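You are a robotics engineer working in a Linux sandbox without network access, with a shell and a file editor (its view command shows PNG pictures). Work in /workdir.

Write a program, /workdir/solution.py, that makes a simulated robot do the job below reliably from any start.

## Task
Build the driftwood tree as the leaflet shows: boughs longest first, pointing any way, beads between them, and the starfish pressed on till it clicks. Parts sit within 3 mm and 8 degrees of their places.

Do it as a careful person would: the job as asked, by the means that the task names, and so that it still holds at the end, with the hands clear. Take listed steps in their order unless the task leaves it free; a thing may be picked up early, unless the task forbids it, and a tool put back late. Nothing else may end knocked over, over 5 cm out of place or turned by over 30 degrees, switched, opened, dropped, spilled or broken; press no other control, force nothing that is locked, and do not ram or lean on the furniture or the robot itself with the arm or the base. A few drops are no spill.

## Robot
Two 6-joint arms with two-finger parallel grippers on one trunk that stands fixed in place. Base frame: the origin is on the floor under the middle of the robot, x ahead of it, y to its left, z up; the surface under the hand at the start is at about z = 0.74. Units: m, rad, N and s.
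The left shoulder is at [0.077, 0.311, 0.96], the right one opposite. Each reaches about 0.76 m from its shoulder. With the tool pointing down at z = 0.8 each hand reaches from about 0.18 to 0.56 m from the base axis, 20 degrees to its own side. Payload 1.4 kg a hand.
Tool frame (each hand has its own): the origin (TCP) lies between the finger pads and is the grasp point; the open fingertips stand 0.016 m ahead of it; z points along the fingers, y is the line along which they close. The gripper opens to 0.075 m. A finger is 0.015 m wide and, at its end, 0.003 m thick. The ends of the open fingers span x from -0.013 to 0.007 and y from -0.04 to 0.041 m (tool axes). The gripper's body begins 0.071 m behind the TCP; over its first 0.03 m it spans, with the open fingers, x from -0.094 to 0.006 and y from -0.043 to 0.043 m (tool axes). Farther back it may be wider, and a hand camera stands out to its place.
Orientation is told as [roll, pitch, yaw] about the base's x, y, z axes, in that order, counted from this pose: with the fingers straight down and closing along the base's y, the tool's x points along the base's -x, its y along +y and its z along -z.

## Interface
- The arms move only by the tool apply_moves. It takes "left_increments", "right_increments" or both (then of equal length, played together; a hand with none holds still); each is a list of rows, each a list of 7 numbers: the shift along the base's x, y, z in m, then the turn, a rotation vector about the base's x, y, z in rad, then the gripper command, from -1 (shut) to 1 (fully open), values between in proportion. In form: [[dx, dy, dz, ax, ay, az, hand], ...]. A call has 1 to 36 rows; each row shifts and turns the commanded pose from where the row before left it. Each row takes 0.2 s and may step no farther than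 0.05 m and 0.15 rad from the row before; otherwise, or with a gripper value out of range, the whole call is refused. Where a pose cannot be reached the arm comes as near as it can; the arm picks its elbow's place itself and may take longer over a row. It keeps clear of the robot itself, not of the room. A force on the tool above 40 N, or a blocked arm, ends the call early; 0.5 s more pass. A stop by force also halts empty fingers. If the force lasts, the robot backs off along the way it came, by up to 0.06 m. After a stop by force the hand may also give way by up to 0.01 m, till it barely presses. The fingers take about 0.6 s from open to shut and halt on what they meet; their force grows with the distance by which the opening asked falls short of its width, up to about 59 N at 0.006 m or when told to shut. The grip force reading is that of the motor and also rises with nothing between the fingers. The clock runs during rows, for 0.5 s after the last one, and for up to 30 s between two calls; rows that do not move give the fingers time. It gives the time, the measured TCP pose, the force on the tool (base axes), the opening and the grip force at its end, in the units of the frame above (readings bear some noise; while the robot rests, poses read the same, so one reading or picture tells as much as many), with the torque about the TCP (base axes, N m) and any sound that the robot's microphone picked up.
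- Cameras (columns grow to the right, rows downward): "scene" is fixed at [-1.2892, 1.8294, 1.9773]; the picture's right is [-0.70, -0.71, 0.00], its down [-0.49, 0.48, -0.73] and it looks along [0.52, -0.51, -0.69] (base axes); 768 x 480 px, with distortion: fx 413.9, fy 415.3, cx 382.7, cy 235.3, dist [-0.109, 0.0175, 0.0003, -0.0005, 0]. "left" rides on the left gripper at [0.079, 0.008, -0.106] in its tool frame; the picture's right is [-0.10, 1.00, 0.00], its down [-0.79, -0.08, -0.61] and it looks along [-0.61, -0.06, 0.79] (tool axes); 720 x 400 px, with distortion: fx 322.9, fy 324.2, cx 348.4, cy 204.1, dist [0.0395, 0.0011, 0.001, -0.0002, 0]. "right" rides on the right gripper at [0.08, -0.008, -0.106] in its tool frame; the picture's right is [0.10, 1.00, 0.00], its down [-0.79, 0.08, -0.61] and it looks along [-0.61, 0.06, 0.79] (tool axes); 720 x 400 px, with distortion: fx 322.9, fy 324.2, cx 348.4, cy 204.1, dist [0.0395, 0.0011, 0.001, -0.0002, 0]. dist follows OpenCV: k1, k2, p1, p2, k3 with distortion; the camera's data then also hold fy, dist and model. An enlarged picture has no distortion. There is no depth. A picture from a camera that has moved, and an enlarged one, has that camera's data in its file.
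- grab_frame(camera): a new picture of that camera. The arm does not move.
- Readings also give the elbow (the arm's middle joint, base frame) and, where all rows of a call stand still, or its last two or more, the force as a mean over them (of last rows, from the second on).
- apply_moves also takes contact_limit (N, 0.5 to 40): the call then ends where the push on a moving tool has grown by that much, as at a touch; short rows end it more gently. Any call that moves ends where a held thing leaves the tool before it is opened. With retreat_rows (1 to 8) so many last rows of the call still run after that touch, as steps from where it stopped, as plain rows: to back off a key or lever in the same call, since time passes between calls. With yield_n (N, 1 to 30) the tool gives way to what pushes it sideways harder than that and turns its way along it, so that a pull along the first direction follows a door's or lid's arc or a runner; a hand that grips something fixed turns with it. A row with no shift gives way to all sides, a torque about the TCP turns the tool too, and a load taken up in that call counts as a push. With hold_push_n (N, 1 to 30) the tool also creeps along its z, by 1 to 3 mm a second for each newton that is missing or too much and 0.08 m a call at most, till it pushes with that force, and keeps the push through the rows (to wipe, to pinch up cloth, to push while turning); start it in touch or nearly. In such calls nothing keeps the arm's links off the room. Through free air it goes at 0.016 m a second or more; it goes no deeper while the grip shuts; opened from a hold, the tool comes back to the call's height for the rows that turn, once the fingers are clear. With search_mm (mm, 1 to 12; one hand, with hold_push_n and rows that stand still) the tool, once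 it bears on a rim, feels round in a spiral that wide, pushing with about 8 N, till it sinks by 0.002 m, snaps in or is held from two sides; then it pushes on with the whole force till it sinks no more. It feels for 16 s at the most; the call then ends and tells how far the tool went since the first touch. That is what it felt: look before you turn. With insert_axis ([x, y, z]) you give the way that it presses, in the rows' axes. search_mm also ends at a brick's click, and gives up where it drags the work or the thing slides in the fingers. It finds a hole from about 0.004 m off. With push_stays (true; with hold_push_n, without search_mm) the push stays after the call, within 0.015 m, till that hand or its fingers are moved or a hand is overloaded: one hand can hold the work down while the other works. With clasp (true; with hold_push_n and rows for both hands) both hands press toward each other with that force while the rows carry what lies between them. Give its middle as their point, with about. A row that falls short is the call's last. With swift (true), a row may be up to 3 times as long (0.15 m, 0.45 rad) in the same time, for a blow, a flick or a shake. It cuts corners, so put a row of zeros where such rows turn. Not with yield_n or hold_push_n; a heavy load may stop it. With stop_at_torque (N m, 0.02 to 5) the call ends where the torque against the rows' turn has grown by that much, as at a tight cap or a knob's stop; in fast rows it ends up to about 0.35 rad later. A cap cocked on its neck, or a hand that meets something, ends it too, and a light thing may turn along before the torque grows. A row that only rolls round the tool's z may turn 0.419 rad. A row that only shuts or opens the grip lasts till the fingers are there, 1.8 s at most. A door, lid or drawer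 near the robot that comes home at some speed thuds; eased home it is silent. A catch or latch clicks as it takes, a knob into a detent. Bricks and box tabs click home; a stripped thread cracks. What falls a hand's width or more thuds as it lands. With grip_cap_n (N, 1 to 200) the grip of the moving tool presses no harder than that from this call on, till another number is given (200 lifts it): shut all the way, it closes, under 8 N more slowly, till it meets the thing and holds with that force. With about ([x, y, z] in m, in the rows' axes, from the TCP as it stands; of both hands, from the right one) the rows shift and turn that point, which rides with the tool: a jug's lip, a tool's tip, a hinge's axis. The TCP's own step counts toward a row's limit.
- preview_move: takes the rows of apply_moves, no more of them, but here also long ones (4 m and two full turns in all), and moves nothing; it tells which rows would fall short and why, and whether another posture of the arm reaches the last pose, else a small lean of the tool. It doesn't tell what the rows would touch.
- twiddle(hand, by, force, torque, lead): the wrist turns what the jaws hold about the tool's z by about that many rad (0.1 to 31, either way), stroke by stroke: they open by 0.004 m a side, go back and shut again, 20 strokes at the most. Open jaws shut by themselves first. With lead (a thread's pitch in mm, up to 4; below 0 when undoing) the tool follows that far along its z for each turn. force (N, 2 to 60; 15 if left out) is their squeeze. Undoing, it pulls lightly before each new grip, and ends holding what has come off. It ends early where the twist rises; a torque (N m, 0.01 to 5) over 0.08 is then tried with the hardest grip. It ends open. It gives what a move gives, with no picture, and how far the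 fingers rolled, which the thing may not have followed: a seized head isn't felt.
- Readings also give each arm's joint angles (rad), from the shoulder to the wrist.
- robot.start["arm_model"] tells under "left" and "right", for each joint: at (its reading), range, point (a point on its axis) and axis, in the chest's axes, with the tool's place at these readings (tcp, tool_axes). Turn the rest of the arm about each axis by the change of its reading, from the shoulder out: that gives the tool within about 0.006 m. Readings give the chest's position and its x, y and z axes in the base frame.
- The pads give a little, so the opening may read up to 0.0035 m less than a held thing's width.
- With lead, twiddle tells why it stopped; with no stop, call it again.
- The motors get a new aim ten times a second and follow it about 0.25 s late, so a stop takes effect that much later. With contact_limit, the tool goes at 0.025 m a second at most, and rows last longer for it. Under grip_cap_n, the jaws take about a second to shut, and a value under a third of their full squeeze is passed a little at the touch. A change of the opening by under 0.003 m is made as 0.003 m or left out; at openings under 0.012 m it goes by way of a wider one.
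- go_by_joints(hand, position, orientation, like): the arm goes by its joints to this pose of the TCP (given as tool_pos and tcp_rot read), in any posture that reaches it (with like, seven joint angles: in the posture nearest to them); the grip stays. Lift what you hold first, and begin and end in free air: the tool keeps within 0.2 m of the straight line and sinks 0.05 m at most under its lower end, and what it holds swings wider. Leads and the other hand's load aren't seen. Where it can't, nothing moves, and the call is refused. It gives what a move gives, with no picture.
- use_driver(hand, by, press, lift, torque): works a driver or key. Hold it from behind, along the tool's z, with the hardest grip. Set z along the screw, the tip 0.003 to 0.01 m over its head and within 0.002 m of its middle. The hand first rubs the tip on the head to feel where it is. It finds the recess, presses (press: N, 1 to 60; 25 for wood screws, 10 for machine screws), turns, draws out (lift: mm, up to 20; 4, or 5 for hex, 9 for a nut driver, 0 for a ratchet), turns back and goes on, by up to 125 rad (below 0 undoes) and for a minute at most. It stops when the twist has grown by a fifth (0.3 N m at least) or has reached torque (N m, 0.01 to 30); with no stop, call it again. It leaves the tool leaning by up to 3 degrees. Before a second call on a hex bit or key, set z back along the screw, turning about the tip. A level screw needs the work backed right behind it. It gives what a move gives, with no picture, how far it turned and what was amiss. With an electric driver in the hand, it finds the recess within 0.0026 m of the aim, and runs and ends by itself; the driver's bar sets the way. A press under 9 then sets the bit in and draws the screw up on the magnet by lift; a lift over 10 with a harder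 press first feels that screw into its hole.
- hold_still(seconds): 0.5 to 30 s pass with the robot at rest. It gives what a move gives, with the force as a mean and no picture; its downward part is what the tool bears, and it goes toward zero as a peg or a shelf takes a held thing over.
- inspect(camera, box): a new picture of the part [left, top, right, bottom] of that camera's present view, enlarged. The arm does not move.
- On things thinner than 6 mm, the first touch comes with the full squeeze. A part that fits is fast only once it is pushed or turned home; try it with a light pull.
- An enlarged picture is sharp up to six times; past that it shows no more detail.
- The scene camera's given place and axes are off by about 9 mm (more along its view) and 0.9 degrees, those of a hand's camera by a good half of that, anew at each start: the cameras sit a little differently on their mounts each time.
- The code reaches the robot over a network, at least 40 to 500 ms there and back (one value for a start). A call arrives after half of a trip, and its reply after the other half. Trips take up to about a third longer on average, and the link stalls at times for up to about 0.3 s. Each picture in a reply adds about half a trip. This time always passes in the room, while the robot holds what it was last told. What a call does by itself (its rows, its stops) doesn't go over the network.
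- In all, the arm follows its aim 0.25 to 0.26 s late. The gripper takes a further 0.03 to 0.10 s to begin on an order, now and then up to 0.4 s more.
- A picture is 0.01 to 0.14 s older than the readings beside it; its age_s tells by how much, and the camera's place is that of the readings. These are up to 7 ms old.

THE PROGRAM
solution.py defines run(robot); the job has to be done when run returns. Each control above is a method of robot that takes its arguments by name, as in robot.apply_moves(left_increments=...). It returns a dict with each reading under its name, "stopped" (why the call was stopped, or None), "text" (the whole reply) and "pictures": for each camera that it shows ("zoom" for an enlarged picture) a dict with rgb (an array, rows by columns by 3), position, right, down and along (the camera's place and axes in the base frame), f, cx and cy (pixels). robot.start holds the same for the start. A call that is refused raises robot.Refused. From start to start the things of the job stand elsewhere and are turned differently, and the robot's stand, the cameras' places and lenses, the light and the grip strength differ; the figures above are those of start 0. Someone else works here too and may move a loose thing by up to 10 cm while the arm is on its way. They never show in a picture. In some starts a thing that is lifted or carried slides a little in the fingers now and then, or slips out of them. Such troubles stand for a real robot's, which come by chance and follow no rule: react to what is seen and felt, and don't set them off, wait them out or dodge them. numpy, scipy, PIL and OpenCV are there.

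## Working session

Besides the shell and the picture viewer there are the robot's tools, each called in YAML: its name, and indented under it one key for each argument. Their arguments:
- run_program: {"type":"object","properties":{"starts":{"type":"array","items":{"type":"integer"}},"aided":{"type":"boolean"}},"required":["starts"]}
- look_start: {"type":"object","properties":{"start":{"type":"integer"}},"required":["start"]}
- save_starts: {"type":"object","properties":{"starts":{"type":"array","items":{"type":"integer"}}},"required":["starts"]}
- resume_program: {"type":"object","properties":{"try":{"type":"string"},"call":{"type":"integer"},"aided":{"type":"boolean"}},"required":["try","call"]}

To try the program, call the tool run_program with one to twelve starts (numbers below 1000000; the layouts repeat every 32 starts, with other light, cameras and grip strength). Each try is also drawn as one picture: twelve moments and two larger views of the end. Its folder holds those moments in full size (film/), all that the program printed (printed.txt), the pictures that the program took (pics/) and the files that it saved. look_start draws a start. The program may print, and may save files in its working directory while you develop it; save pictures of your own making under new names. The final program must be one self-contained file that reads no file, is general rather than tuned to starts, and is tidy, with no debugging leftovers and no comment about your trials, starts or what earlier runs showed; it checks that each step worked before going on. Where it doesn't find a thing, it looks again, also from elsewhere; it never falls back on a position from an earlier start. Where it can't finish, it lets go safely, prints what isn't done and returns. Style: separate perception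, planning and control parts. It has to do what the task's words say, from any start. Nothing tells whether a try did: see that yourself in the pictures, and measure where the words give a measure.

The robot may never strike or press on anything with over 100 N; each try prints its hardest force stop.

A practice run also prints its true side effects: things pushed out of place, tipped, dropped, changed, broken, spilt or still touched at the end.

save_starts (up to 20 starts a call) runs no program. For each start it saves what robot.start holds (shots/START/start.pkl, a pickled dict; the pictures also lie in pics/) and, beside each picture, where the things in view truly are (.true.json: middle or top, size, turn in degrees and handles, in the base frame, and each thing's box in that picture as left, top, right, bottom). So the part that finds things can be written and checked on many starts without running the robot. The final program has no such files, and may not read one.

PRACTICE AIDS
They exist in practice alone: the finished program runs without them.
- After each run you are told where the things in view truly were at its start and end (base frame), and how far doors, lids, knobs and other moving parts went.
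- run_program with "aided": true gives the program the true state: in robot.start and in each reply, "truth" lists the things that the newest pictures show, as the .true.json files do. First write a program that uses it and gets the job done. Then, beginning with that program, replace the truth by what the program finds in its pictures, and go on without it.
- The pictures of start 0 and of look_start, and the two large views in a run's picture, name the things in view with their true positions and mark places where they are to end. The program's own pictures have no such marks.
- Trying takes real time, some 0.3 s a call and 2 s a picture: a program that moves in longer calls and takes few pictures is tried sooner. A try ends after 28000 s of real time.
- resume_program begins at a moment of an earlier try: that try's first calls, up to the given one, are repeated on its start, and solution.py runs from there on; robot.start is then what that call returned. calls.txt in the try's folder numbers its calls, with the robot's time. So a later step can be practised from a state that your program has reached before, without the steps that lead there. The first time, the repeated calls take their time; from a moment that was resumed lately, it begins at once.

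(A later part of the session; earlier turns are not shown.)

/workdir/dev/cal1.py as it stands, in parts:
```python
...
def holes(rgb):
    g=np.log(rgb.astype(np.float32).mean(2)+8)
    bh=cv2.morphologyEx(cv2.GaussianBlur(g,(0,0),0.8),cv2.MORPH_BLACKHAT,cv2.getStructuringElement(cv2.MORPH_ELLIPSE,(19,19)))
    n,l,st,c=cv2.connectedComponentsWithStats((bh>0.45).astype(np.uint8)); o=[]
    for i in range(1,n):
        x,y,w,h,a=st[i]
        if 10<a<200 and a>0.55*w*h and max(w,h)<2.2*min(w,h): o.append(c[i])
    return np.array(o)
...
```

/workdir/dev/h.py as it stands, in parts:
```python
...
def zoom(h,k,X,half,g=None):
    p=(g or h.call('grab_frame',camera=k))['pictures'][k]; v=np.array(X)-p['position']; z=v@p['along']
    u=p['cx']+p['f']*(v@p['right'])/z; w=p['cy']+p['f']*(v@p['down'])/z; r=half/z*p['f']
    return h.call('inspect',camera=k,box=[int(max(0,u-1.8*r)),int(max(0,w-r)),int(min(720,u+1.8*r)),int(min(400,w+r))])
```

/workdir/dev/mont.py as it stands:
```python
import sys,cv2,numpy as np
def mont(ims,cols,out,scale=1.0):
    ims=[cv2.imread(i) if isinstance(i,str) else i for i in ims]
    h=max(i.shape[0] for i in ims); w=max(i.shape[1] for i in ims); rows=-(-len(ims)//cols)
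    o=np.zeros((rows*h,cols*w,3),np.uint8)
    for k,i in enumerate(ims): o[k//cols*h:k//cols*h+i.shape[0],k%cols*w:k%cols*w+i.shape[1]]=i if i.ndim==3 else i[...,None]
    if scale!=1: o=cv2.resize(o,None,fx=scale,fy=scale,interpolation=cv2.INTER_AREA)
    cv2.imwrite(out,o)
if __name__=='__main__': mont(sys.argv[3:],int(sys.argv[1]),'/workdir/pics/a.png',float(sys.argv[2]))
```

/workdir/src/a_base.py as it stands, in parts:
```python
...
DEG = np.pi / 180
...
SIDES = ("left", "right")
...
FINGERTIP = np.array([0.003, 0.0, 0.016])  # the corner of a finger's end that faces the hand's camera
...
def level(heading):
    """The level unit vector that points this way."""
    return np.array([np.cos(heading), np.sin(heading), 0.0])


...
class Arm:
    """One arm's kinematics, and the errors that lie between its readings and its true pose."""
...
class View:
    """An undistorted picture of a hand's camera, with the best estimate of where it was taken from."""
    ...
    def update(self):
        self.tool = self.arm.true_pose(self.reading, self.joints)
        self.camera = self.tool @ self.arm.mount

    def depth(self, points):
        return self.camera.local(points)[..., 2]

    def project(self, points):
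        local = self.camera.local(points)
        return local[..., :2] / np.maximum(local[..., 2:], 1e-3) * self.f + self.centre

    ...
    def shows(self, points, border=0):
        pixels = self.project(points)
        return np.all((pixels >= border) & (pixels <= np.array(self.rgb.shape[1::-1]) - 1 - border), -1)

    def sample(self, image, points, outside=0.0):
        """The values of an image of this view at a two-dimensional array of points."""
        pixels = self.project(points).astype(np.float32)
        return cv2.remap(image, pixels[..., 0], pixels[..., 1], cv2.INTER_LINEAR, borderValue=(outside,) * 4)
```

run_program:
  starts: [0,2,3,4,5,6,9,11,14,16,17,19]
  aided: true

```text
start 0: the program ran to its end; ended at 31 s after 37 calls; force stops 0; side effects: none; picture: runs/009_start0/film.png
truly, at the start (base frame, m): driftwood bough middle [0.532, -0.185, 0.755], turned 5.0 degrees; teal glass bead middle [0.513, 0.291, 0.754], turned -92.0 degrees; driftwood bough middle [0.524, 0.464, 0.755], turned -4.0 degrees; teal glass bead middle [0.454, -0.132, 0.754], turned -87.0 degrees; driftwood bough middle [0.547, 0.348, 0.755], turned -1.0 degrees; teal glass bead middle [0.432, 0.41, 0.754], turned -92.0 degrees; driftwood bough middle [0.562, -0.068, 0.755], turned 5.0 degrees; green glass bead middle [0.441, -0.075, 0.754], turned -87.0 degrees; driftwood bough middle [0.574, -0.125, 0.755], turned 1.0 degrees; green glass bead middle [0.426, 0.352, 0.754], turned -92.0 degrees; driftwood bough middle [0.577, 0.404, 0.755], turned -1.0 degrees; white glass bead middle [0.487, 0.408, 0.754], turned -92.0 degrees; driftwood bough middle [0.585, -0.009, 0.755], turned 5.0 degrees; white glass bead middle [0.459, 0.289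, 0.754], turned -12.0 degrees; driftwood bough middle [0.59, 0.288, 0.755], turned -4.0 degrees; starfish topper middle [0.43, -0.014, 0.756], turned -100.0 degrees
truly, at the end (base frame, m): driftwood bough middle [0.532, -0.185, 0.755], turned 5.0 degrees; driftwood bough middle [0.524, 0.464, 0.755], turned -4.0 degrees; driftwood bough middle [0.547, 0.348, 0.755], turned -1.0 degrees; teal glass bead middle [0.432, 0.41, 0.754], turned -92.0 degrees; driftwood bough middle [0.562, -0.068, 0.755], turned 5.0 degrees; green glass bead middle [0.441, -0.075, 0.754], turned -87.0 degrees; driftwood bough middle [0.574, -0.125, 0.755], turned 1.0 degrees; green glass bead middle [0.426, 0.352, 0.754], turned -92.0 degrees; driftwood bough middle [0.577, 0.404, 0.755], turned -1.0 degrees; white glass bead middle [0.487, 0.408, 0.754], turned -92.0 degrees; driftwood bough middle [0.585, -0.009, 0.755], turned 5.0 degrees; driftwood bough middle [0.59, 0.288, 0.755], turned -4.0 degrees; starfish topper middle [0.43, -0.014, 0.756], turned -100.0 degrees; stone tree stand middle [0.508, 0.145, 0.862], turned -90.0 degrees; left driftwood board middle [0.521, 0.377, 0.744], turned -92.0 degrees; right driftwood board middle [0.528, -0.099, 0.744], turned -87.0 degrees
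["right hand out of reach, approached as far as the arm can: row 5 (row 5: the arm can't take that pose from this posture; short by 0.012 m and 0.087 ra"] None

start 2: the program ran to its end; ended at 33 s after 37 calls; force stops 0; side effects: none; picture: runs/009_start2/film.png
truly, at the start (base frame, m): driftwood bough middle [0.505, -0.323, 0.755], turned -9.0 degrees; teal glass bead middle [0.523, 0.151, 0.754], turned -84.0 degrees; driftwood bough middle [0.51, 0.324, 0.755], turned 4.0 degrees; teal glass bead middle [0.442, -0.252, 0.754], turned -101.0 degrees; driftwood bough middle [0.549, 0.212, 0.755], turned 7.0 degrees; teal glass bead middle [0.426, 0.258, 0.754], turned -84.0 degrees; driftwood bough middle [0.562, -0.217, 0.755], turned -9.0 degrees; green glass bead middle [0.444, -0.193, 0.754], turned -101.0 degrees; driftwood bough middle [0.56, -0.275, 0.755], turned -13.0 degrees; green glass bead middle [0.428, 0.2, 0.754], turned -84.0 degrees; driftwood bough middle [0.571, 0.272, 0.755], turned 7.0 degrees; white glass bead middle [0.481, 0.263, 0.754], turned -84.0 degrees; driftwood bough middle [0.599, -0.165, 0.755], turned -9.0 degrees; white glass bead middle [0.458, 0.144, 0.754], turned -84.0 degrees; driftwood bough middle [0.599, 0.158, 0.755], turned 4.0 degrees; starfish topper middle [0.433, -0.137, 0.756], turned -172.0 degrees
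truly, at the end (base frame, m): driftwood bough middle [0.505, -0.323, 0.755], turned -9.0 degrees; teal glass bead middle [0.523, 0.151, 0.754], turned -84.0 degrees; driftwood bough middle [0.51, 0.324, 0.755], turned 4.0 degrees; teal glass bead middle [0.442, -0.252, 0.754], turned -101.0 degrees; driftwood bough middle [0.549, 0.212, 0.755], turned 7.0 degrees; teal glass bead middle [0.426, 0.258, 0.754], turned -84.0 degrees; driftwood bough middle [0.562, -0.217, 0.755], turned -9.0 degrees; green glass bead middle [0.444, -0.193, 0.754], turned -101.0 degrees; driftwood bough middle [0.56, -0.275, 0.755], turned -13.0 degrees; green glass bead middle [0.428, 0.2, 0.754], turned -84.0 degrees; driftwood bough middle [0.571, 0.272, 0.755], turned 7.0 degrees; white glass bead middle [0.481, 0.263, 0.754], turned -84.0 degrees; driftwood bough middle [0.599, -0.165, 0.755], turned -9.0 degrees; white glass bead middle [0.458, 0.144, 0.754], turned -84.0 degrees; driftwood bough middle [0.599, 0.158, 0.755], turned 4.0 degrees; starfish topper middle [0.433, -0.137, 0.756], turned -172.0 degrees

start 3: the program ran to its end; ended at 42 s after 37 calls; force stops 0; side effects: none; picture: runs/009_start3/film.png
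truly, at the start (base frame, m): driftwood bough middle [0.498, -0.188, 0.755], turned 3.0 degrees; teal glass bead middle [0.432, 0.313, 0.754], turned -111.0 degrees; driftwood bough middle [0.499, 0.474, 0.755], turned -23.0 degrees; teal glass bead middle [0.423, -0.131, 0.754], turned -89.0 degrees; driftwood bough middle [0.483, 0.356, 0.755], turned -20.0 degrees; teal glass bead middle [0.394, 0.452, 0.754], turned -111.0 degrees; driftwood bough middle [0.533, -0.072, 0.755], turned 3.0 degrees; green glass bead middle [0.412, -0.073, 0.754], turned -89.0 degrees; driftwood bough middle [0.543, -0.129, 0.755], turned -1.0 degrees; green glass bead middle [0.37, 0.399, 0.754], turned -111.0 degrees; driftwood bough middle [0.529, 0.4, 0.755], turned -20.0 degrees; white glass bead middle [0.445, 0.432, 0.754], turned -111.0 degrees; driftwood bough middle [0.558, -0.013, 0.755], turned 3.0 degrees; white glass bead middle [0.371, 0.336, 0.754], turned -111.0 degrees; driftwood bough middle [0.504, 0.285, 0.755], turned -23.0 degrees; starfish topper middle [0.357, 0.01, 0.748], turned -165.0 degrees
truly, at the end (base frame, m): driftwood bough middle [0.498, -0.188, 0.755], turned 3.0 degrees; teal glass bead middle [0.432, 0.313, 0.754], turned -111.0 degrees; driftwood bough middle [0.499, 0.474, 0.755], turned -23.0 degrees; teal glass bead middle [0.423, -0.131, 0.754], turned -89.0 degrees; driftwood bough middle [0.483, 0.356, 0.755], turned -20.0 degrees; teal glass bead middle [0.394, 0.452, 0.754], turned -111.0 degrees; driftwood bough middle [0.533, -0.072, 0.755], turned 3.0 degrees; green glass bead middle [0.412, -0.073, 0.754], turned -89.0 degrees; driftwood bough middle [0.543, -0.129, 0.755], turned -1.0 degrees; green glass bead middle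 [0.37, 0.399, 0.754], turned -111.0 degrees; driftwood bough middle [0.529, 0.4, 0.755], turned -20.0 degrees; white glass bead middle [0.445, 0.432, 0.754], turned -111.0 degrees; driftwood bough middle [0.558, -0.013, 0.755], turned 3.0 degrees; white glass bead middle [0.371, 0.336, 0.754], turned -111.0 degrees; driftwood bough middle [0.504, 0.285, 0.755], turned -23.0 degrees; starfish topper middle [0.357, 0.01, 0.748], turned -165.0 degrees

start 4: the program ran to its end; ended at 41 s after 37 calls; force stops 0; side effects: none; picture: runs/009_start4/film.png
truly, at the start (base frame, m): driftwood bough middle [0.481, -0.242, 0.755], turned -4.0 degrees; teal glass bead middle [0.443, 0.245, 0.754], turned -117.0 degrees; driftwood bough middle [0.469, 0.421, 0.755], turned -4.0 degrees; teal glass bead middle [0.405, -0.183, 0.754], turned 31.0 degrees; driftwood bough middle [0.492, 0.305, 0.755], turned -1.0 degrees; teal glass bead middle [0.365, 0.36, 0.754], turned -136.0 degrees; driftwood bough middle [0.529, -0.132, 0.755], turned -4.0 degrees; green glass bead middle [0.409, -0.118, 0.754], turned -96.0 degrees; driftwood bough middle [0.532, -0.19, 0.755], turned -8.0 degrees; green glass bead middle [0.371, 0.309, 0.754], turned -92.0 degrees; driftwood bough middle [0.522, 0.362, 0.755], turned -1.0 degrees; white glass bead middle [0.432, 0.365, 0.754], turned -92.0 degrees; driftwood bough middle [0.562, -0.077, 0.755], turned -4.0 degrees; white glass bead middle [0.393, 0.251, 0.754], turned -92.0 degrees; driftwood bough middle [0.535, 0.245, 0.755], turned -4.0 degrees; starfish topper middle [0.364, -0.046, 0.751], turned 98.0 degrees
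truly, at the end (base frame, m): driftwood bough middle [0.481, -0.242, 0.755], turned -4.0 degrees; teal glass bead middle [0.443, 0.245, 0.754], turned -117.0 degrees; driftwood bough middle [0.469, 0.421, 0.755], turned -4.0 degrees; teal glass bead middle [0.405, -0.183, 0.754], turned 31.0 degrees; driftwood bough middle [0.492, 0.305, 0.755], turned -1.0 degrees; teal glass bead middle [0.365, 0.36, 0.754], turned -136.0 degrees; driftwood bough middle [0.529, -0.132, 0.755], turned -4.0 degrees; green glass bead middle [0.409, -0.118, 0.754], turned -96.0 degrees; driftwood bough middle [0.532, -0.19, 0.755], turned -8.0 degrees; green glass bead middle [0.371, 0.309, 0.754], turned -92.0 degrees; driftwood bough middle [0.522, 0.362, 0.755], turned -1.0 degrees; white glass bead middle [0.432, 0.365, 0.754], turned -92.0 degrees; driftwood bough middle [0.562, -0.077, 0.755], turned -4.0 degrees; white glass bead middle [0.393, 0.251, 0.754], turned -92.0 degrees; driftwood bough middle [0.535, 0.245, 0.755], turned -4.0 degrees; starfish topper middle [0.364, -0.046, 0.751], turned 98.0 degrees

start 5: the program ran to its end; ended at 29 s after 37 calls; force stops 0; side effects: none; picture: runs/009_start5/film.png
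truly, at the start (base frame, m): driftwood bough middle [0.547, -0.327, 0.755], turned 5.0 degrees; teal glass bead middle [0.504, 0.201, 0.754], turned -91.0 degrees; driftwood bough middle [0.511, 0.375, 0.755], turned -3.0 degrees; teal glass bead middle [0.468, -0.274, 0.754], turned -87.0 degrees; driftwood bough middle [0.537, 0.259, 0.755], turned 0.0 degrees; teal glass bead middle [0.421, 0.318, 0.754], turned -91.0 degrees; driftwood bough middle [0.576, -0.21, 0.755], turned 5.0 degrees; green glass bead middle [0.455, -0.217, 0.754], turned -87.0 degrees; driftwood bough middle [0.588, -0.267, 0.755], turned 1.0 degrees; green glass bead middle [0.416, 0.26, 0.754], turned -91.0 degrees; driftwood bough middle [0.566, 0.316, 0.755], turned 0.0 degrees; white glass bead middle [0.476, 0.318, 0.754], turned -91.0 degrees; driftwood bough middle [0.601, -0.134, 0.755], turned 16.0 degrees; white glass bead middle [0.458, 0.195, 0.754], turned -157.0 degrees; driftwood bough middle [0.581, 0.2, 0.755], turned -3.0 degrees; starfish topper middle [0.429, -0.081, 0.748], turned 98.0 degrees
truly, at the end (base frame, m): driftwood bough middle [0.547, -0.327, 0.755], turned 5.0 degrees; teal glass bead middle [0.504, 0.201, 0.754], turned -91.0 degrees; driftwood bough middle [0.511, 0.375, 0.755], turned -3.0 degrees; driftwood bough middle [0.537, 0.259, 0.755], turned 0.0 degrees; teal glass bead middle [0.421, 0.318, 0.754], turned -91.0 degrees; driftwood bough middle [0.576, -0.21, 0.755], turned 5.0 degrees; driftwood bough middle [0.588, -0.267, 0.755], turned 1.0 degrees; green glass bead middle [0.416, 0.26, 0.754], turned -91.0 degrees; driftwood bough middle [0.566, 0.316, 0.755], turned 0.0 degrees; white glass bead middle [0.476, 0.318, 0.754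], turned -91.0 degrees; driftwood bough middle [0.601, -0.134, 0.755], turned 16.0 degrees; white glass bead middle [0.458, 0.195, 0.754], turned -157.0 degrees; driftwood bough middle [0.581, 0.2, 0.755], turned -3.0 degrees; starfish topper middle [0.429, -0.081, 0.748], turned 98.0 degrees; stone tree stand middle [0.508, 0.045, 0.862], turned -90.0 degrees; right driftwood board middle [0.542, -0.241, 0.744], turned -87.0 degrees

start 6: the program ran to its end; ended at 29 s after 37 calls; force stops 0; side effects: none; picture: runs/009_start6/film.png
truly, at the start (base frame, m): driftwood bough middle [0.517, -0.191, 0.755], turned 4.0 degrees; teal glass bead middle [0.497, 0.297, 0.754], turned -93.0 degrees; driftwood bough middle [0.51, 0.47, 0.755], turned -5.0 degrees; teal glass bead middle [0.44, -0.136, 0.754], turned -88.0 degrees; driftwood bough middle [0.532, 0.353, 0.755], turned -2.0 degrees; teal glass bead middle [0.418, 0.417, 0.754], turned -93.0 degrees; driftwood bough middle [0.549, -0.074, 0.755], turned 4.0 degrees; green glass bead middle [0.428, -0.079, 0.754], turned -88.0 degrees; driftwood bough middle [0.56, -0.131, 0.755], turned 0.0 degrees; green glass bead middle [0.411, 0.359, 0.754], turned -93.0 degrees; driftwood bough middle [0.563, 0.41, 0.755], turned -2.0 degrees; white glass bead middle [0.473, 0.414, 0.754], turned -93.0 degrees; driftwood bough middle [0.572, -0.015, 0.755], turned 4.0 degrees; white glass bead middle [0.421, 0.285, 0.754], turned 5.0 degrees; driftwood bough middle [0.574, 0.293, 0.755], turned -5.0 degrees; starfish topper middle [0.383, -0.03, 0.751], turned 22.0 degrees
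truly, at the end (base frame, m): teal glass bead middle [0.497, 0.297, 0.754], turned -93.0 degrees; driftwood bough middle [0.51, 0.47, 0.755], turned -5.0 degrees; teal glass bead middle [0.44, -0.136, 0.754], turned -88.0 degrees; driftwood bough middle [0.532, 0.353, 0.755], turned -2.0 degrees; teal glass bead middle [0.418, 0.417, 0.754], turned -93.0 degrees; driftwood bough middle [0.549, -0.074, 0.755], turned 4.0 degrees; green glass bead middle [0.428, -0.079, 0.754], turned -88.0 degrees; driftwood bough middle [0.56, -0.131, 0.755], turned 0.0 degrees; green glass bead middle [0.411, 0.359, 0.754], turned -93.0 degrees; driftwood bough middle [0.563, 0.41, 0.755], turned -2.0 degrees; white glass bead middle [0.473, 0.414, 0.754], turned -93.0 degrees; driftwood bough middle [0.572, -0.015, 0.755], turned 4.0 degrees; white glass bead middle [0.421, 0.285, 0.754], turned 5.0 degrees; driftwood bough middle [0.574, 0.293, 0.755], turned -5.0 degrees; starfish topper middle [0.383, -0.03, 0.751], turned 22.0 degrees; stone tree stand middle [0.508, 0.145, 0.862], turned -90.0 degrees

start 9: the program ran to its end; ended at 36 s after 37 calls; force stops 0; side effects: none; picture: runs/009_start9/film.png
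truly, at the start (base frame, m): driftwood bough middle [0.484, -0.138, 0.755], turned 6.0 degrees; teal glass bead middle [0.434, 0.362, 0.754], turned -98.0 degrees; driftwood bough middle [0.463, 0.533, 0.755], turned -10.0 degrees; teal glass bead middle [0.405, -0.072, 0.754], turned 3.0 degrees; driftwood bough middle [0.473, 0.415, 0.755], turned -7.0 degrees; teal glass bead middle [0.366, 0.489, 0.754], turned -98.0 degrees; driftwood bough middle [0.512, -0.021, 0.755], turned 6.0 degrees; green glass bead middle [0.391, -0.029, 0.754], turned -86.0 degrees; driftwood bough middle [0.525, -0.077, 0.755], turned 2.0 degrees; green glass bead middle [0.354, 0.432, 0.754], turned -98.0 degrees; driftwood bough middle [0.509, 0.468, 0.755], turned -7.0 degrees; white glass bead middle [0.42, 0.481, 0.754], turned -98.0 degrees; driftwood bough middle [0.534, 0.039, 0.755], turned 6.0 degrees; white glass bead middle [0.36, 0.367, 0.754], turned -136.0 degrees; driftwood bough middle [0.507, 0.332, 0.755], turned -169.0 degrees; starfish topper middle [0.331, 0.064, 0.748], turned -52.0 degrees
truly, at the end (base frame, m): driftwood bough middle [0.484, -0.138, 0.755], turned 6.0 degrees; teal glass bead middle [0.434, 0.362, 0.754], turned -98.0 degrees; driftwood bough middle [0.463, 0.533, 0.755], turned -10.0 degrees; teal glass bead middle [0.405, -0.072, 0.754], turned 3.0 degrees; driftwood bough middle [0.473, 0.415, 0.755], turned -7.0 degrees; teal glass bead middle [0.366, 0.489, 0.754], turned -98.0 degrees; driftwood bough middle [0.512, -0.021, 0.755], turned 6.0 degrees; green glass bead middle [0.391, -0.029, 0.754], turned -86.0 degrees; driftwood bough middle [0.525, -0.077, 0.755], turned 2.0 degrees; green glass bead middle [0.354, 0.432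, 0.754], turned -98.0 degrees; driftwood bough middle [0.509, 0.468, 0.755], turned -7.0 degrees; white glass bead middle [0.42, 0.481, 0.754], turned -98.0 degrees; driftwood bough middle [0.534, 0.039, 0.755], turned 6.0 degrees; white glass bead middle [0.36, 0.367, 0.754], turned -136.0 degrees; driftwood bough middle [0.507, 0.332, 0.755], turned -169.0 degrees; starfish topper middle [0.331, 0.064, 0.748], turned -52.0 degrees

start 11: the program ran to its end; ended at 29 s after 37 calls; force stops 0; side effects: none; picture: runs/009_start11/film.png
truly, at the start (base frame, m): driftwood bough middle [0.418, -0.136, 0.755], turned 2.0 degrees; teal glass bead middle [0.41, 0.355, 0.754], turned -92.0 degrees; driftwood bough middle [0.42, 0.528, 0.755], turned -4.0 degrees; teal glass bead middle [0.343, -0.079, 0.754], turned -90.0 degrees; driftwood bough middle [0.443, 0.412, 0.755], turned -1.0 degrees; teal glass bead middle [0.328, 0.473, 0.754], turned -92.0 degrees; driftwood bough middle [0.454, -0.021, 0.755], turned 2.0 degrees; green glass bead middle [0.352, -0.032, 0.754], turned -69.0 degrees; driftwood bough middle [0.463, -0.079, 0.755], turned -2.0 degrees; green glass bead middle [0.322, 0.416, 0.754], turned -92.0 degrees; driftwood bough middle [0.473, 0.469, 0.755], turned -1.0 degrees; white glass bead middle [0.383, 0.472, 0.754], turned -92.0 degrees; driftwood bough middle [0.48, 0.037, 0.755], turned 2.0 degrees; white glass bead middle [0.345, 0.357, 0.754], turned -92.0 degrees; driftwood bough middle [0.486, 0.352, 0.755], turned -4.0 degrees; starfish topper middle [0.378, 0.073, 0.753], turned -161.0 degrees
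truly, at the end (base frame, m): driftwood bough middle [0.418, -0.136, 0.755], turned 2.0 degrees; teal glass bead middle [0.41, 0.355, 0.754], turned -92.0 degrees; driftwood bough middle [0.42, 0.528, 0.755], turned -4.0 degrees; teal glass bead middle [0.343, -0.079, 0.754], turned -90.0 degrees; driftwood bough middle [0.443, 0.412, 0.755], turned -1.0 degrees; teal glass bead middle [0.328, 0.473, 0.754], turned -92.0 degrees; driftwood bough middle [0.454, -0.021, 0.755], turned 2.0 degrees; green glass bead middle [0.352, -0.032, 0.754], turned -69.0 degrees; driftwood bough middle [0.463, -0.079, 0.755], turned -2.0 degrees; green glass bead middle [0.322, 0.416, 0.754], turned -92.0 degrees; driftwood bough middle [0.473, 0.469, 0.755], turned -1.0 degrees; white glass bead middle [0.383, 0.472, 0.754], turned -92.0 degrees; driftwood bough middle [0.48, 0.037, 0.755], turned 2.0 degrees; white glass bead middle [0.345, 0.357, 0.754], turned -92.0 degrees; driftwood bough middle [0.486, 0.352, 0.755], turned -4.0 degrees; starfish topper middle [0.378, 0.073, 0.753], turned -161.0 degrees

start 14: the program ran to its end; ended at 34 s after 37 calls; force stops 0; side effects: none; picture: runs/009_start14/film.png
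truly, at the start (base frame, m): driftwood bough middle [0.425, -0.135, 0.755], turned -4.0 degrees; teal glass bead middle [0.407, 0.375, 0.754], turned -83.0 degrees; driftwood bough middle [0.392, 0.548, 0.755], turned 5.0 degrees; teal glass bead middle [0.356, -0.07, 0.754], turned -96.0 degrees; driftwood bough middle [0.432, 0.436, 0.755], turned 8.0 degrees; teal glass bead middle [0.309, 0.48, 0.754], turned -83.0 degrees; driftwood bough middle [0.473, -0.024, 0.755], turned -4.0 degrees; green glass bead middle [0.352, -0.011, 0.754], turned -96.0 degrees; driftwood bough middle [0.476, -0.082, 0.755], turned -8.0 degrees; green glass bead middle [0.312, 0.422, 0.754], turned -83.0 degrees; driftwood bough middle [0.453, 0.497, 0.755], turned 8.0 degrees; white glass bead middle [0.364, 0.486, 0.754], turned -83.0 degrees; driftwood bough middle [0.505, 0.031, 0.755], turned -4.0 degrees; white glass bead middle [0.353, 0.384, 0.754], turned 106.0 degrees; driftwood bough middle [0.483, 0.383, 0.755], turned 5.0 degrees; starfish topper middle [0.327, 0.051, 0.755], turned -135.0 degrees
truly, at the end (base frame, m): driftwood bough middle [0.425, -0.135, 0.755], turned -4.0 degrees; teal glass bead middle [0.407, 0.375, 0.754], turned -83.0 degrees; driftwood bough middle [0.392, 0.548, 0.755], turned 5.0 degrees; teal glass bead middle [0.356, -0.07, 0.754], turned -96.0 degrees; driftwood bough middle [0.432, 0.436, 0.755], turned 8.0 degrees; teal glass bead middle [0.309, 0.48, 0.754], turned -83.0 degrees; driftwood bough middle [0.473, -0.024, 0.755], turned -4.0 degrees; green glass bead middle [0.352, -0.011, 0.754], turned -96.0 degrees; driftwood bough middle [0.476, -0.082, 0.755], turned -8.0 degrees; green glass bead middle [0.312, 0.422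, 0.754], turned -83.0 degrees; driftwood bough middle [0.453, 0.497, 0.755], turned 8.0 degrees; white glass bead middle [0.364, 0.486, 0.754], turned -83.0 degrees; driftwood bough middle [0.505, 0.031, 0.755], turned -4.0 degrees; white glass bead middle [0.353, 0.384, 0.754], turned 106.0 degrees; driftwood bough middle [0.483, 0.383, 0.755], turned 5.0 degrees; starfish topper middle [0.327, 0.051, 0.755], turned -135.0 degrees

start 16: the program ran to its end; ended at 35 s after 37 calls; force stops 0; side effects: none; picture: runs/009_start16/film.png
truly, at the start (base frame, m): driftwood bough middle [0.53, -0.199, 0.755], turned 3.0 degrees; teal glass bead middle [0.51, 0.318, 0.754], turned -95.0 degrees; driftwood bough middle [0.53, 0.491, 0.755], turned -7.0 degrees; teal glass bead middle [0.47, -0.147, 0.754], turned -120.0 degrees; driftwood bough middle [0.547, 0.373, 0.755], turned -4.0 degrees; teal glass bead middle [0.436, 0.441, 0.754], turned -95.0 degrees; driftwood bough middle [0.565, -0.083, 0.755], turned 3.0 degrees; green glass bead middle [0.444, -0.084, 0.754], turned -89.0 degrees; driftwood bough middle [0.575, -0.141, 0.755], turned -1.0 degrees; green glass bead middle [0.427, 0.384, 0.754], turned -95.0 degrees; driftwood bough middle [0.58, 0.429, 0.755], turned -4.0 degrees; white glass bead middle [0.49, 0.436, 0.754], turned -95.0 degrees; driftwood bough middle [0.59, -0.025, 0.755], turned 3.0 degrees; white glass bead middle [0.446, 0.324, 0.754], turned -95.0 degrees; driftwood bough middle [0.595, 0.297, 0.755], turned 98.0 degrees; starfish topper middle [0.399, -0.036, 0.752], turned 50.0 degrees
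truly, at the end (base frame, m): driftwood bough middle [0.53, -0.199, 0.755], turned 3.0 degrees; teal glass bead middle [0.51, 0.318, 0.754], turned -95.0 degrees; driftwood bough middle [0.53, 0.491, 0.755], turned -7.0 degrees; teal glass bead middle [0.47, -0.147, 0.754], turned -120.0 degrees; driftwood bough middle [0.547, 0.373, 0.755], turned -4.0 degrees; teal glass bead middle [0.436, 0.441, 0.754], turned -95.0 degrees; driftwood bough middle [0.565, -0.083, 0.755], turned 3.0 degrees; green glass bead middle [0.444, -0.084, 0.754], turned -89.0 degrees; driftwood bough middle [0.575, -0.141, 0.755], turned -1.0 degrees; green glass bead middle [0.427, 0.384, 0.754], turned -95.0 degrees; driftwood bough middle [0.58, 0.429, 0.755], turned -4.0 degrees; white glass bead middle [0.49, 0.436, 0.754], turned -95.0 degrees; driftwood bough middle [0.59, -0.025, 0.755], turned 3.0 degrees; white glass bead middle [0.446, 0.324, 0.754], turned -95.0 degrees; driftwood bough middle [0.595, 0.297, 0.755], turned 98.0 degrees; starfish topper middle [0.399, -0.036, 0.752], turned 50.0 degrees
["right hand out of reach, approached as far as the arm can: row 4 (row 4: the arm can't take that pose from this posture; short by 0.006 m and 0.052 ra"] None

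start 17: the program ran to its end; ended at 32 s after 37 calls; force stops 0; side effects: none; picture: runs/009_start17/film.png
truly, at the start (base frame, m): driftwood bough middle [0.528, -0.306, 0.755], turned 2.0 degrees; teal glass bead middle [0.48, 0.208, 0.754], turned -78.0 degrees; driftwood bough middle [0.495, 0.389, 0.755], turned -1.0 degrees; teal glass bead middle [0.466, -0.241, 0.754], turned -116.0 degrees; driftwood bough middle [0.525, 0.274, 0.755], turned 2.0 degrees; teal glass bead middle [0.407, 0.329, 0.754], turned -89.0 degrees; driftwood bough middle [0.565, -0.191, 0.755], turned 2.0 degrees; green glass bead middle [0.444, -0.19, 0.754], turned -90.0 degrees; driftwood bough middle [0.574, -0.248, 0.755], turned -2.0 degrees; green glass bead middle [0.404, 0.271, 0.754], turned -89.0 degrees; driftwood bough middle [0.552, 0.333, 0.755], turned 2.0 degrees; white glass bead middle [0.462, 0.331, 0.754], turned -89.0 degrees; driftwood bough middle [0.591, -0.133, 0.755], turned 2.0 degrees; white glass bead middle [0.43, 0.214, 0.754], turned -89.0 degrees; driftwood bough middle [0.572, 0.217, 0.755], turned -1.0 degrees; starfish topper middle [0.451, -0.088, 0.752], turned 15.0 degrees
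truly, at the end (base frame, m): driftwood bough middle [0.528, -0.306, 0.755], turned 2.0 degrees; teal glass bead middle [0.48, 0.208, 0.754], turned -78.0 degrees; driftwood bough middle [0.495, 0.389, 0.755], turned -1.0 degrees; driftwood bough middle [0.525, 0.274, 0.755], turned 2.0 degrees; teal glass bead middle [0.407, 0.329, 0.754], turned -89.0 degrees; driftwood bough middle [0.565, -0.191, 0.755], turned 2.0 degrees; driftwood bough middle [0.574, -0.248, 0.755], turned -2.0 degrees; green glass bead middle [0.404, 0.271, 0.754], turned -89.0 degrees; driftwood bough middle [0.552, 0.333, 0.755], turned 2.0 degrees; white glass bead middle [0.462, 0.331, 0.754], turned -89.0 degrees; driftwood bough middle [0.591, -0.133, 0.755], turned 2.0 degrees; white glass bead middle [0.43, 0.214, 0.754], turned -89.0 degrees; driftwood bough middle [0.572, 0.217, 0.755], turned -1.0 degrees; starfish topper middle [0.451, -0.088, 0.752], turned 15.0 degrees; stone tree stand middle [0.508, 0.045, 0.862], turned -90.0 degrees; right driftwood board middle [0.529, -0.219, 0.744], turned -90.0 degrees

start 19: the program ran to its end; ended at 29 s after 37 calls; force stops 0; side effects: none; picture: runs/009_start19/film.png
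truly, at the start (base frame, m): driftwood bough middle [0.519, -0.242, 0.755], turned 2.0 degrees; teal glass bead middle [0.512, 0.252, 0.754], turned 116.0 degrees; driftwood bough middle [0.497, 0.412, 0.755], turned 0.0 degrees; teal glass bead middle [0.443, -0.185, 0.754], turned -90.0 degrees; driftwood bough middle [0.528, 0.297, 0.755], turned 3.0 degrees; teal glass bead middle [0.409, 0.351, 0.754], turned -88.0 degrees; driftwood bough middle [0.554, -0.127, 0.755], turned 2.0 degrees; green glass bead middle [0.433, -0.127, 0.754], turned -90.0 degrees; driftwood bough middle [0.563, -0.184, 0.755], turned -2.0 degrees; green glass bead middle [0.407, 0.292, 0.754], turned -88.0 degrees; driftwood bough middle [0.554, 0.356, 0.755], turned 3.0 degrees; white glass bead middle [0.464, 0.353, 0.754], turned -88.0 degrees; driftwood bough middle [0.58, -0.069, 0.755], turned 2.0 degrees; white glass bead middle [0.433, 0.235, 0.754], turned -88.0 degrees; driftwood bough middle [0.575, 0.241, 0.755], turned 0.0 degrees; starfish topper middle [0.474, -0.035, 0.754], turned -30.0 degrees
truly, at the end (base frame, m): driftwood bough middle [0.519, -0.242, 0.755], turned 2.0 degrees; teal glass bead middle [0.512, 0.252, 0.754], turned 116.0 degrees; driftwood bough middle [0.497, 0.412, 0.755], turned 0.0 degrees; teal glass bead middle [0.443, -0.185, 0.754], turned -90.0 degrees; driftwood bough middle [0.528, 0.297, 0.755], turned 3.0 degrees; teal glass bead middle [0.409, 0.351, 0.754], turned -88.0 degrees; driftwood bough middle [0.554, -0.127, 0.755], turned 2.0 degrees; green glass bead middle [0.433, -0.127, 0.754], turned -90.0 degrees; driftwood bough middle [0.563, -0.184, 0.755], turned -2.0 degrees; green glass bead middle [0.407, 0.292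, 0.754], turned -88.0 degrees; driftwood bough middle [0.554, 0.356, 0.755], turned 3.0 degrees; white glass bead middle [0.464, 0.353, 0.754], turned -88.0 degrees; driftwood bough middle [0.58, -0.069, 0.755], turned 2.0 degrees; white glass bead middle [0.433, 0.235, 0.754], turned -88.0 degrees; driftwood bough middle [0.575, 0.241, 0.755], turned 0.0 degrees; starfish topper middle [0.474, -0.035, 0.754], turned -30.0 degrees
```

```bash
cd /workdir
cat > dev/ld.py <<'EOF'
import pickle,glob,sys,os
sys.path.insert(0,'/workdir/dev')
for _f in sorted(glob.glob('/workdir/src/*.py')): exec(compile(open(_f).read(),_f,'exec'))
from mont import mont
np.set_printoptions(linewidth=200,suppress=True,precision=4)
STARTS=[0,2,3,4,5,6,9,11,14,16,17,19]
def load(s):
    run=f'/workdir/runs/009_start{s}'; d=pickle.load(open(run+'/log.pkl','rb')); files=sorted(glob.glob(run+'/pics/*zoom.png'))
    arms={k:Arm(d['start'],k) for k in SIDES}; V=[]
    for f,v in zip(files,d['views']):
        w=View(dict(v['pic'],rgb=cv2.imread(f)[...,::-1].copy()),arms[v['side']],v['joints'],v['opening']); w.tag=v['tag']; w.side=v['side']; w.truth=v['truth']; w.box=v['box']; w.other=v['other']; V.append(w)
    return d,arms,V
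def bgr(v): return np.ascontiguousarray(v.rgb[...,::-1])
EOF
python3 - <<'EOF'
exec(open('/workdir/dev/ld.py').read())
for s in STARTS:
    d,arms,V=load(s); t=d['truth']
    print(s,{k.split()[0]+k.split()[-1]:(v['centre'][:2],v['yaw']) for k,v in t.items()})
print({k:v['size'] for k,v in t.items()})
d,arms,V=load(14)
print([(v.box,v.rgb.shape[:2],v.f) for v in V[:10]])
mont([bgr(V[i]) for i in (0,2,3,4,5,7,8,9,12,13,20,21)],3,'/workdir/pics/a.png',0.66)
EOF
```

```text
0 {}
2 {}
3 {}
4 {}
5 {}
6 {}
9 {}
11 {}
14 {}
16 {}
17 {}
19 {}
{}
[([220, 145, 476, 210], (399, 720), 913.9), ([211, 140, 468, 204], (399, 720), 910.1), ([225, 140, 477, 203], (399, 720), 927.8), ([219, 141, 471, 205], (399, 720), 928.1), ([0, 0, 720, 400], (399, 720), 327.8), ([0, 0, 720, 400], (399, 720), 327.8), ([0, 0, 720, 400], (399, 720), 327.8), ([0, 0, 720, 400], (399, 720), 327.8), ([97, 0, 631, 260], (399, 720), 447.3), ([66, 0, 615, 257], (399, 720), 435.6)]
```

View /workdir/pics/a.png

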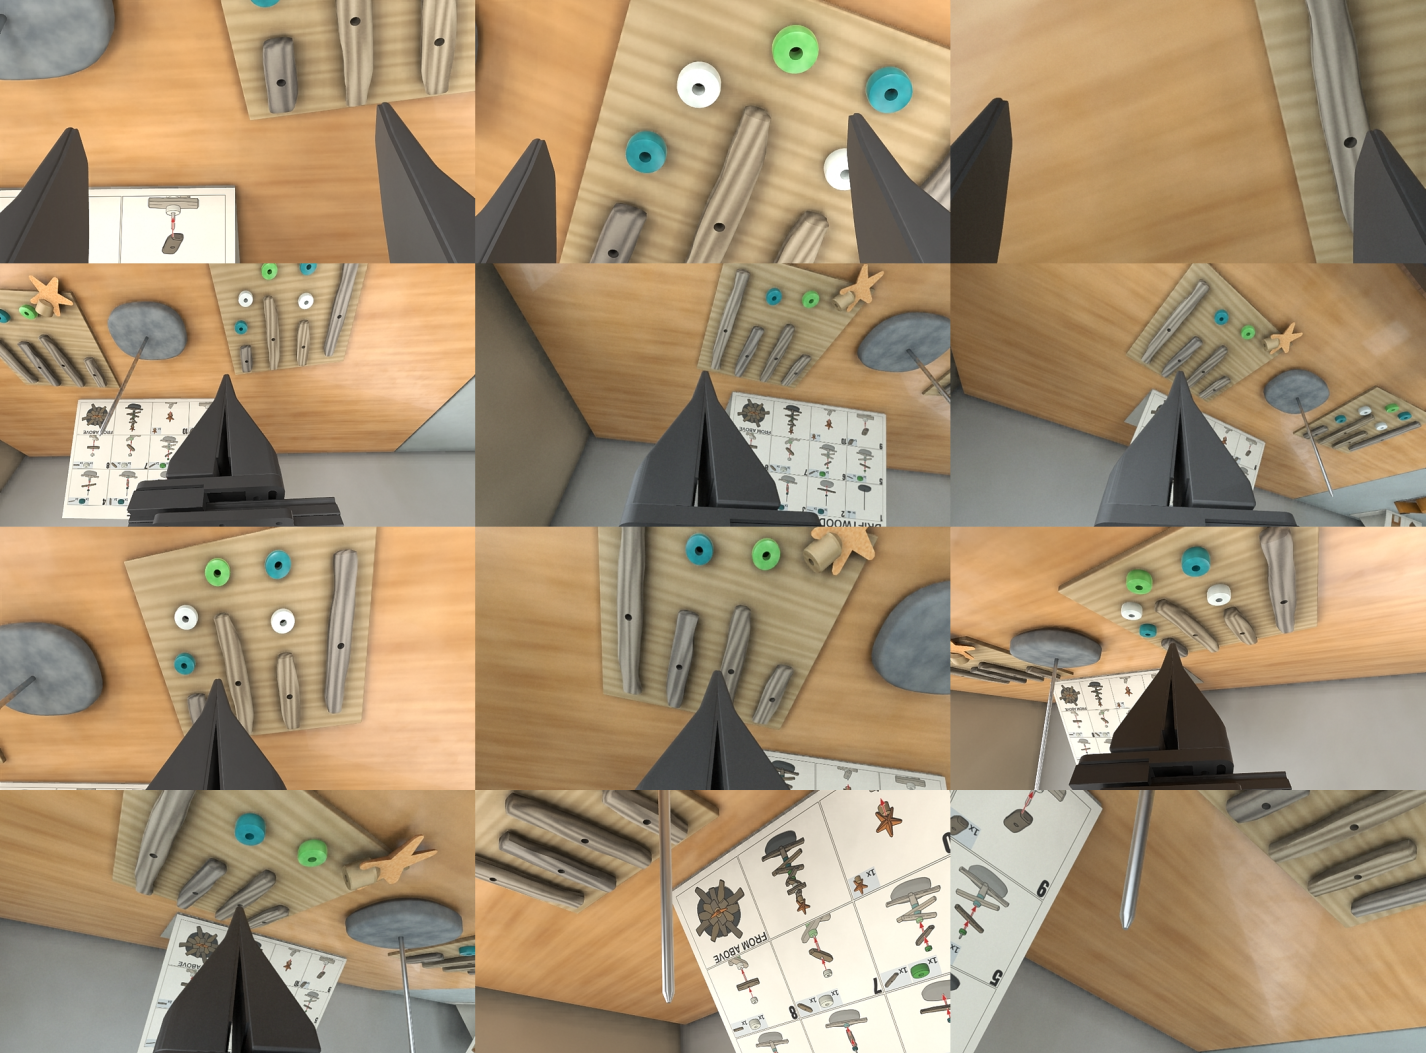

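```bash
cd /workdir/dev; cat > gtcal.py <<'EOF'
exec(open('/workdir/dev/ld.py').read())
from cal1 import holes
def lc(rgb):
    l=np.log(cv2.GaussianBlur(rgb.astype(np.float32),(0,0),1.0)+4); return l[...,0]-l[...,1],l[...,1]-l[...,2],l.mean(2)
def marks(v):
    a,b,l=lc(v.rgb); U=[(*h,0) for h in holes(v.rgb)]
    n,lab,st,c=cv2.connectedComponentsWithStats((a<-0.25).astype(np.uint8))
    for i in range(1,n):
        if st[i,4]>80 and st[i,1]>0 and st[i,0]>0 and st[i,0]+st[i,2]<720: U.append((*c[i],1))
    return np.array(U).reshape(-1,3)
out={}
for s in STARTS:
    d,arms,V=load(s); T=d['start']['truth']
    X=np.array([t['centre'][:2]+[0.7615,0] for t in T if 'bough' in t['name']]+[t['centre']+[1] for t in T if 'teal' in t['name'] or 'green' in t['name']])
    for k in SIDES:
        W=[v for v in V if v.side==k and v.tag in('over','near')]; a=arms[k]; U=[marks(v) for v in W]
        def match(v,u,th,vote):
            D=v.project(X[:,:3])[:,None]-u[None,:,:2]; D[X[:,3][:,None]!=u[None,:,2]]=999; D[v.depth(X[:,:3])<0.1]=999
            if vote:
                c=D.reshape(-1,2); c=c[np.linalg.norm(c,axis=1)<v.f*0.2]
                if len(c)==0: return [],[]
                sc=[np.clip(1-np.linalg.norm(D-x,axis=2).min(1)/th,0,1).sum() for x in c]; D=D-c[np.argmax(sc)]
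            N=np.linalg.norm(D,axis=2); ok=N.min(1)<th; return X[ok,:3],u[N.argmin(1)[ok],:2]
        for th,vote in((16,1),(8,0),(4,0)):
            M=[match(v,u,th,vote) for v,u in zip(W,U)]
            def f(x):
                a.errors=x; o=[]
                for v,(p,u) in zip(W,M):
                    v.update()
                    if len(p): o.append((v.project(p)-u).ravel())
                return np.r_[np.concatenate(o),x/a.ERROR_SPREAD*0.6]
            r=optimize.least_squares(f,a.errors,loss='soft_l1',x_scale=a.ERROR_SPREAD); f(r.x)
        out[s,k]=r.x
        print(s,k,sum(len(m[0]) for m in M),'rms %.2f'%np.sqrt(np.mean(r.fun[:-12]**2)),(r.x[:9]/DEG).round(1),(r.x[9:]*1e3).round(1))
pickle.dump(out,open('gtcal.pkl','wb'))
EOF
python3 gtcal.py
cat >> ld.py <<'EOF'
def loadgt(s):
    d,arms,V=load(s); G=pickle.load(open('/workdir/dev/gtcal.pkl','rb'))
    for k in SIDES: arms[k].errors=np.r_[G[s,k],np.zeros(len(arms[k].errors)-12)]
    for v in V: v.update()
    return d,arms,V
EOF
python3 - <<'EOF'
exec(open('/workdir/dev/ld.py').read())
for s in STARTS[::2]:
    d,arms,V=loadgt(s); T=d['start']['truth']
    for i in (4,7,8,11,14):
        v=V[i]; l=np.log(cv2.GaussianBlur(v.rgb.astype(np.float32),(0,0),1.0)+4); F=np.dstack([l[...,0]-l[...,1],l[...,1]-l[...,2],l.mean(2)])
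        def at(p):
            p=np.array(p); p=p[v.shows(p,3)&(v.project(p)[:,1]<(v.project(v.tool@FINGERTIP)[1]))]
            return '%5.2f %5.2f %3.0f|'%(*np.median(v.sample(F,p[None])[0],0)[:2],np.exp(np.median(v.sample(F,p[None])[0,:,2]))) if len(p) else '               |'
        bo=[t for t in T if 'bough' in t['name']]; along=lambda t,o=0:[np.array(t['centre'])+[0,0,.006]+level(t['yaw']*DEG)*u*t['size'][0]+level((t['yaw']+90)*DEG)*o for u in np.linspace(-.4,.4,20)]
        m=(F[...,0]>0.22)&(F[...,1]>0.3)
        print(s,v.side[0],'table %.2f %.2f %3.0f|'%(*np.median(F[m],0)[:2],np.exp(np.median(F[m][:,2]))),'board',at(sum([along(t,0.028) for t in bo[2:6]],[])),'b162',at(along(bo[2])),'b143',at(along(bo[3])),'b105',at(along(bo[5])),'white',at([np.array(t['centre'])+[0,0,.006]+level(u)*.008 for t in T if 'white' in t['name'] for u in range(6)]),'star',at([np.array(T[15]['centre'])+[0,0,.003]+level(u)*.004 for u in range(6)]))
EOF
```

```text
0 left 39 rms 0.96 [ 0.9  0.3  0.6  0.6  1.   3.   0.5 -0.1 -0.6] [-10.7   6.    4.5]
0 right 45 rms 1.21 [ 0.9 -0.5  0.  -0.9  0.9  0.2  0.4 -0.3  0.2] [ 4.1 -2.6 -1.3]
2 left 39 rms 1.25 [ 1.3 -0.8  0.4 -1.1  1.2  2.2  0.2 -0.1 -0.4] [13.   2.5 -0.6]
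2 right 52 rms 0.66 [ 0.2 -0.4  0.3 -0.5 -0.  -0.5 -0.2 -0.4  0.2] [ 2.9 -4.8 -3.5]
3 left 37 rms 1.49 [ 2.  -0.5  1.2  1.   0.4  0.6  1.5  0.6 -0.3] [-0.4 12.8 -4.4]
3 right 46 rms 1.13 [ 1.1 -0.3  0.5 -1.2  2.3 -0.8 -0.3 -0.5  0.1] [-7.9 -5.9  8.3]
4 left 48 rms 1.33 [-0.3  2.   0.   0.5 -1.1 -0.5  0.7  0.8 -0.1] [-12.3   5.7  -6.4]
4 right 48 rms 1.13 [ 0.7 -0.9  0.5 -0.7 -0.  -0.4  0.1 -0.9  0. ] [-1.1 -7.1  6.2]
5 left 46 rms 1.08 [-0.3 -0.8  0.8 -1.1 -0.8  1.9 -0.5 -0.4 -0.1] [5.  0.7 2.1]
5 right 51 rms 0.79 [ 0.2 -0.5  0.1 -0.4 -0.1  2.1 -0.1 -0.4  0.7] [ 0.6 -6.8 -4.1]
6 left 26 rms 1.60 [-1.8  0.7 -1.9 -1.3 -1.5 -0.3 -3.5 -0.9  0.3] [ 14.1 -20.5  -1.8]
6 right 41 rms 1.07 [-1.1 -0.4  1.6  0.8 -0.5  1.5  0.4  1.8  0.2] [-13.9  -1.    8.6]
9 left 55 rms 1.08 [ 0.4  1.3 -0.5  0.4 -0.   1.4 -0.2  0.1 -0. ] [-5.2 -0.9 -7.3]
9 right 39 rms 0.99 [ 1.   0.4 -0.3 -1.3  0.1 -0.9 -0.6 -0.  -0. ] [ 5.8 -3.3 -5.9]
11 left 48 rms 1.20 [-0.2  0.2  1.  -0.3 -3.1 -0.7  0.6  0.3 -0.3] [-11.3   6.4  -5.2]
11 right 46 rms 1.02 [-1.3  0.4  0.6  0.1  0.  -3.7  0.8  0.4 -0.3] [-6.7  3.8  2.4]
14 left 52 rms 0.97 [ 0.2  0.5  0.5  0.  -1.5  1.3  0.2  0.8 -0.4] [ -2.1   5.4 -13.2]
14 right 42 rms 0.82 [ 0.4 -0.3  0.6 -0.8  2.1 -1.2 -0.  -0.1 -0.3] [-8.8  2.  10.7]
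16 left 48 rms 1.20 [ 0.9  0.5  1.1  0.4  0.4  0.2  1.1  1.3 -0.2] [ -1.6   8.4 -12.9]
16 right 40 rms 0.88 [-0.2 -0.3  0.7 -0.2 -0.1  0.2  0.1  0.1  0.2] [-1.8 -5.1  7.7]
17 left 41 rms 1.01 [ 0.6 -0.   0.7 -0.2  1.1 -1.4  0.1  0.5 -0.2] [-13.9   4.   -1.5]
17 right 50 rms 1.13 [-0.4 -0.8  1.6 -0.5 -0.9  2.8  0.   1.3  0.2] [-3.9  0.  -3.5]
19 left 36 rms 1.48 [-1.3  1.6  0.2  1.1 -3.1  1.8  1.3  0.8 -0.3] [-12.    2.   -6.2]
19 right 44 rms 0.71 [-0.  -0.3  0.7  0.2  0.5  1.4  0.1  0.4  0.1] [-13.7   0.8  13.8]
0 l table 0.23 0.43 112| board  0.08  0.28 122| b162  0.04  0.18 120| b143                | b105                | white -0.07  0.03 197| star  0.23  0.40 142|
0 r table 0.26 0.42 143| board  0.12  0.31 135| b162                | b143  0.06  0.15 135| b105                | white                | star  0.26  0.42 171|
0 l table 0.23 0.42 123| board  0.09  0.29 127| b162  0.03  0.16 148| b143                | b105                | white -0.07  0.02 216| star                |
0 r table 0.27 0.44 125| board  0.12  0.32 131| b162                | b143  0.06  0.15 115| b105                | white                | star  0.26  0.43 156|
0 l table 0.23 0.43 103| board  0.11  0.30 103| b162  0.04  0.17 123| b143                | b105                | white -0.08  0.02 184| star                |
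3 l table 0.28 0.45 138| board  0.16  0.34 128| b162  0.11  0.24 128| b143                | b105  0.11  0.24 119| white -0.02  0.08 199| star  0.29  0.49 143|
3 r table 0.28 0.43 117| board  0.15  0.33 104| b162                | b143  0.08  0.17 101| b105                | white                | star  0.27  0.45 137|
3 l table 0.28 0.45 146| board  0.15  0.34 130| b162  0.10  0.22 143| b143                | b105                | white -0.01  0.08 221| star                |
3 r table 0.28 0.43 112| board  0.16  0.33 113| b162                | b143  0.08  0.16  99| b105                | white                | star  0.26  0.43 144|
3 l table 0.27 0.43 147| board  0.17  0.34 121| b162  0.10  0.23 134| b143                | b105                | white -0.02  0.08 221| star                |
5 l table 0.25 0.41 144| board  0.13  0.29 132| b162  0.08  0.17 152| b143                | b105  0.08  0.17 155| white -0.03  0.04 222| star  0.27  0.41 164|
5 r table 0.26 0.41 144| board  0.14  0.31 124| b162                | b143  0.07  0.14 122| b105                | white                | star  0.26  0.40 165|
5 l table 0.26 0.40 126| board  0.13  0.29 128| b162  0.07  0.17 148| b143                | b105  0.07  0.17 141| white -0.04  0.03 217| star                |
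5 r table 0.27 0.42 128| board  0.13  0.31 145| b162                | b143  0.07  0.13 123| b105                | white                | star  0.28  0.42 151|
5 l table 0.25 0.40 135| board  0.14  0.29 126| b162  0.08  0.18 155| b143                | b105  0.09  0.19 137| white -0.04  0.03 230| star                |
9 l table 0.23 0.35 175| board  0.06  0.19 229| b162  0.02  0.08 229| b143  0.01  0.05 214| b105  0.01  0.06 243| white  0.00  0.00 258| star  0.00  0.06 253|
9 r table 0.24 0.36 106| board  0.07  0.21 136| b162                | b143 -0.00  0.04 136| b105                | white                | star  0.16  0.28 197|
9 l table 0.23 0.35 160| board  0.06  0.20 229| b162  0.03  0.10 211| b143                | b105                | white  0.00 -0.00 259| star                |
9 r table 0.23 0.35 119| board  0.06  0.20 154| b162                | b143 -0.00  0.05 137| b105                | white                | star  0.15  0.28 213|
9 l table 0.23 0.35 143| board  0.06  0.20 228| b162  0.01  0.07 244| b143                | b105                | white  0.00  0.00 259| star                |
14 l table 0.27 0.41 152| board  0.14  0.28 155| b162  0.10  0.18 156| b143  0.08  0.14 138| b105  0.10  0.18 161| white -0.01  0.02 255| star  0.27  0.39 187|
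14 r table 0.24 0.40 116| board  0.10  0.27 124| b162                | b143  0.04  0.11 118| b105                | white                | star  0.22  0.37 165|
14 l table 0.26 0.39 161| board  0.14  0.28 161| b162  0.10  0.18 148| b143                | b105  0.09  0.17 166| white -0.01  0.02 256| star                |
14 r table 0.24 0.40 139| board  0.10  0.28 146| b162                | b143  0.03  0.10 134| b105                | white                | star  0.22  0.36 177|
14 l table 0.26 0.40 171| board  0.14  0.28 166| b162  0.10  0.18 175| b143                | b105  0.10  0.18 169| white  0.00  0.00 259| star                |
17 l table 0.24 0.42 139| board  0.10  0.29 143| b162  0.06  0.18 142| b143                | b105                | white -0.06  0.02 234| star                |
17 r table 0.32 0.44 122| board  0.20  0.32  96| b162                | b143  0.11  0.15 114| b105                | white                | star  0.30  0.43 154|
17 l table 0.24 0.42 123| board  0.10  0.28 130| b162  0.05  0.16 149| b143                | b105                | white -0.06  0.02 202| star                |
17 r table 0.32 0.45 118| board  0.18  0.32 141| b162                | b143  0.12  0.16 124| b105                | white                | star  0.32  0.45 154|
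17 l table 0.24 0.42 137| board  0.11  0.29 116| b162  0.05  0.17 151| b143                | b105  0.06  0.17 128| white -0.06  0.02 219| star                |
```

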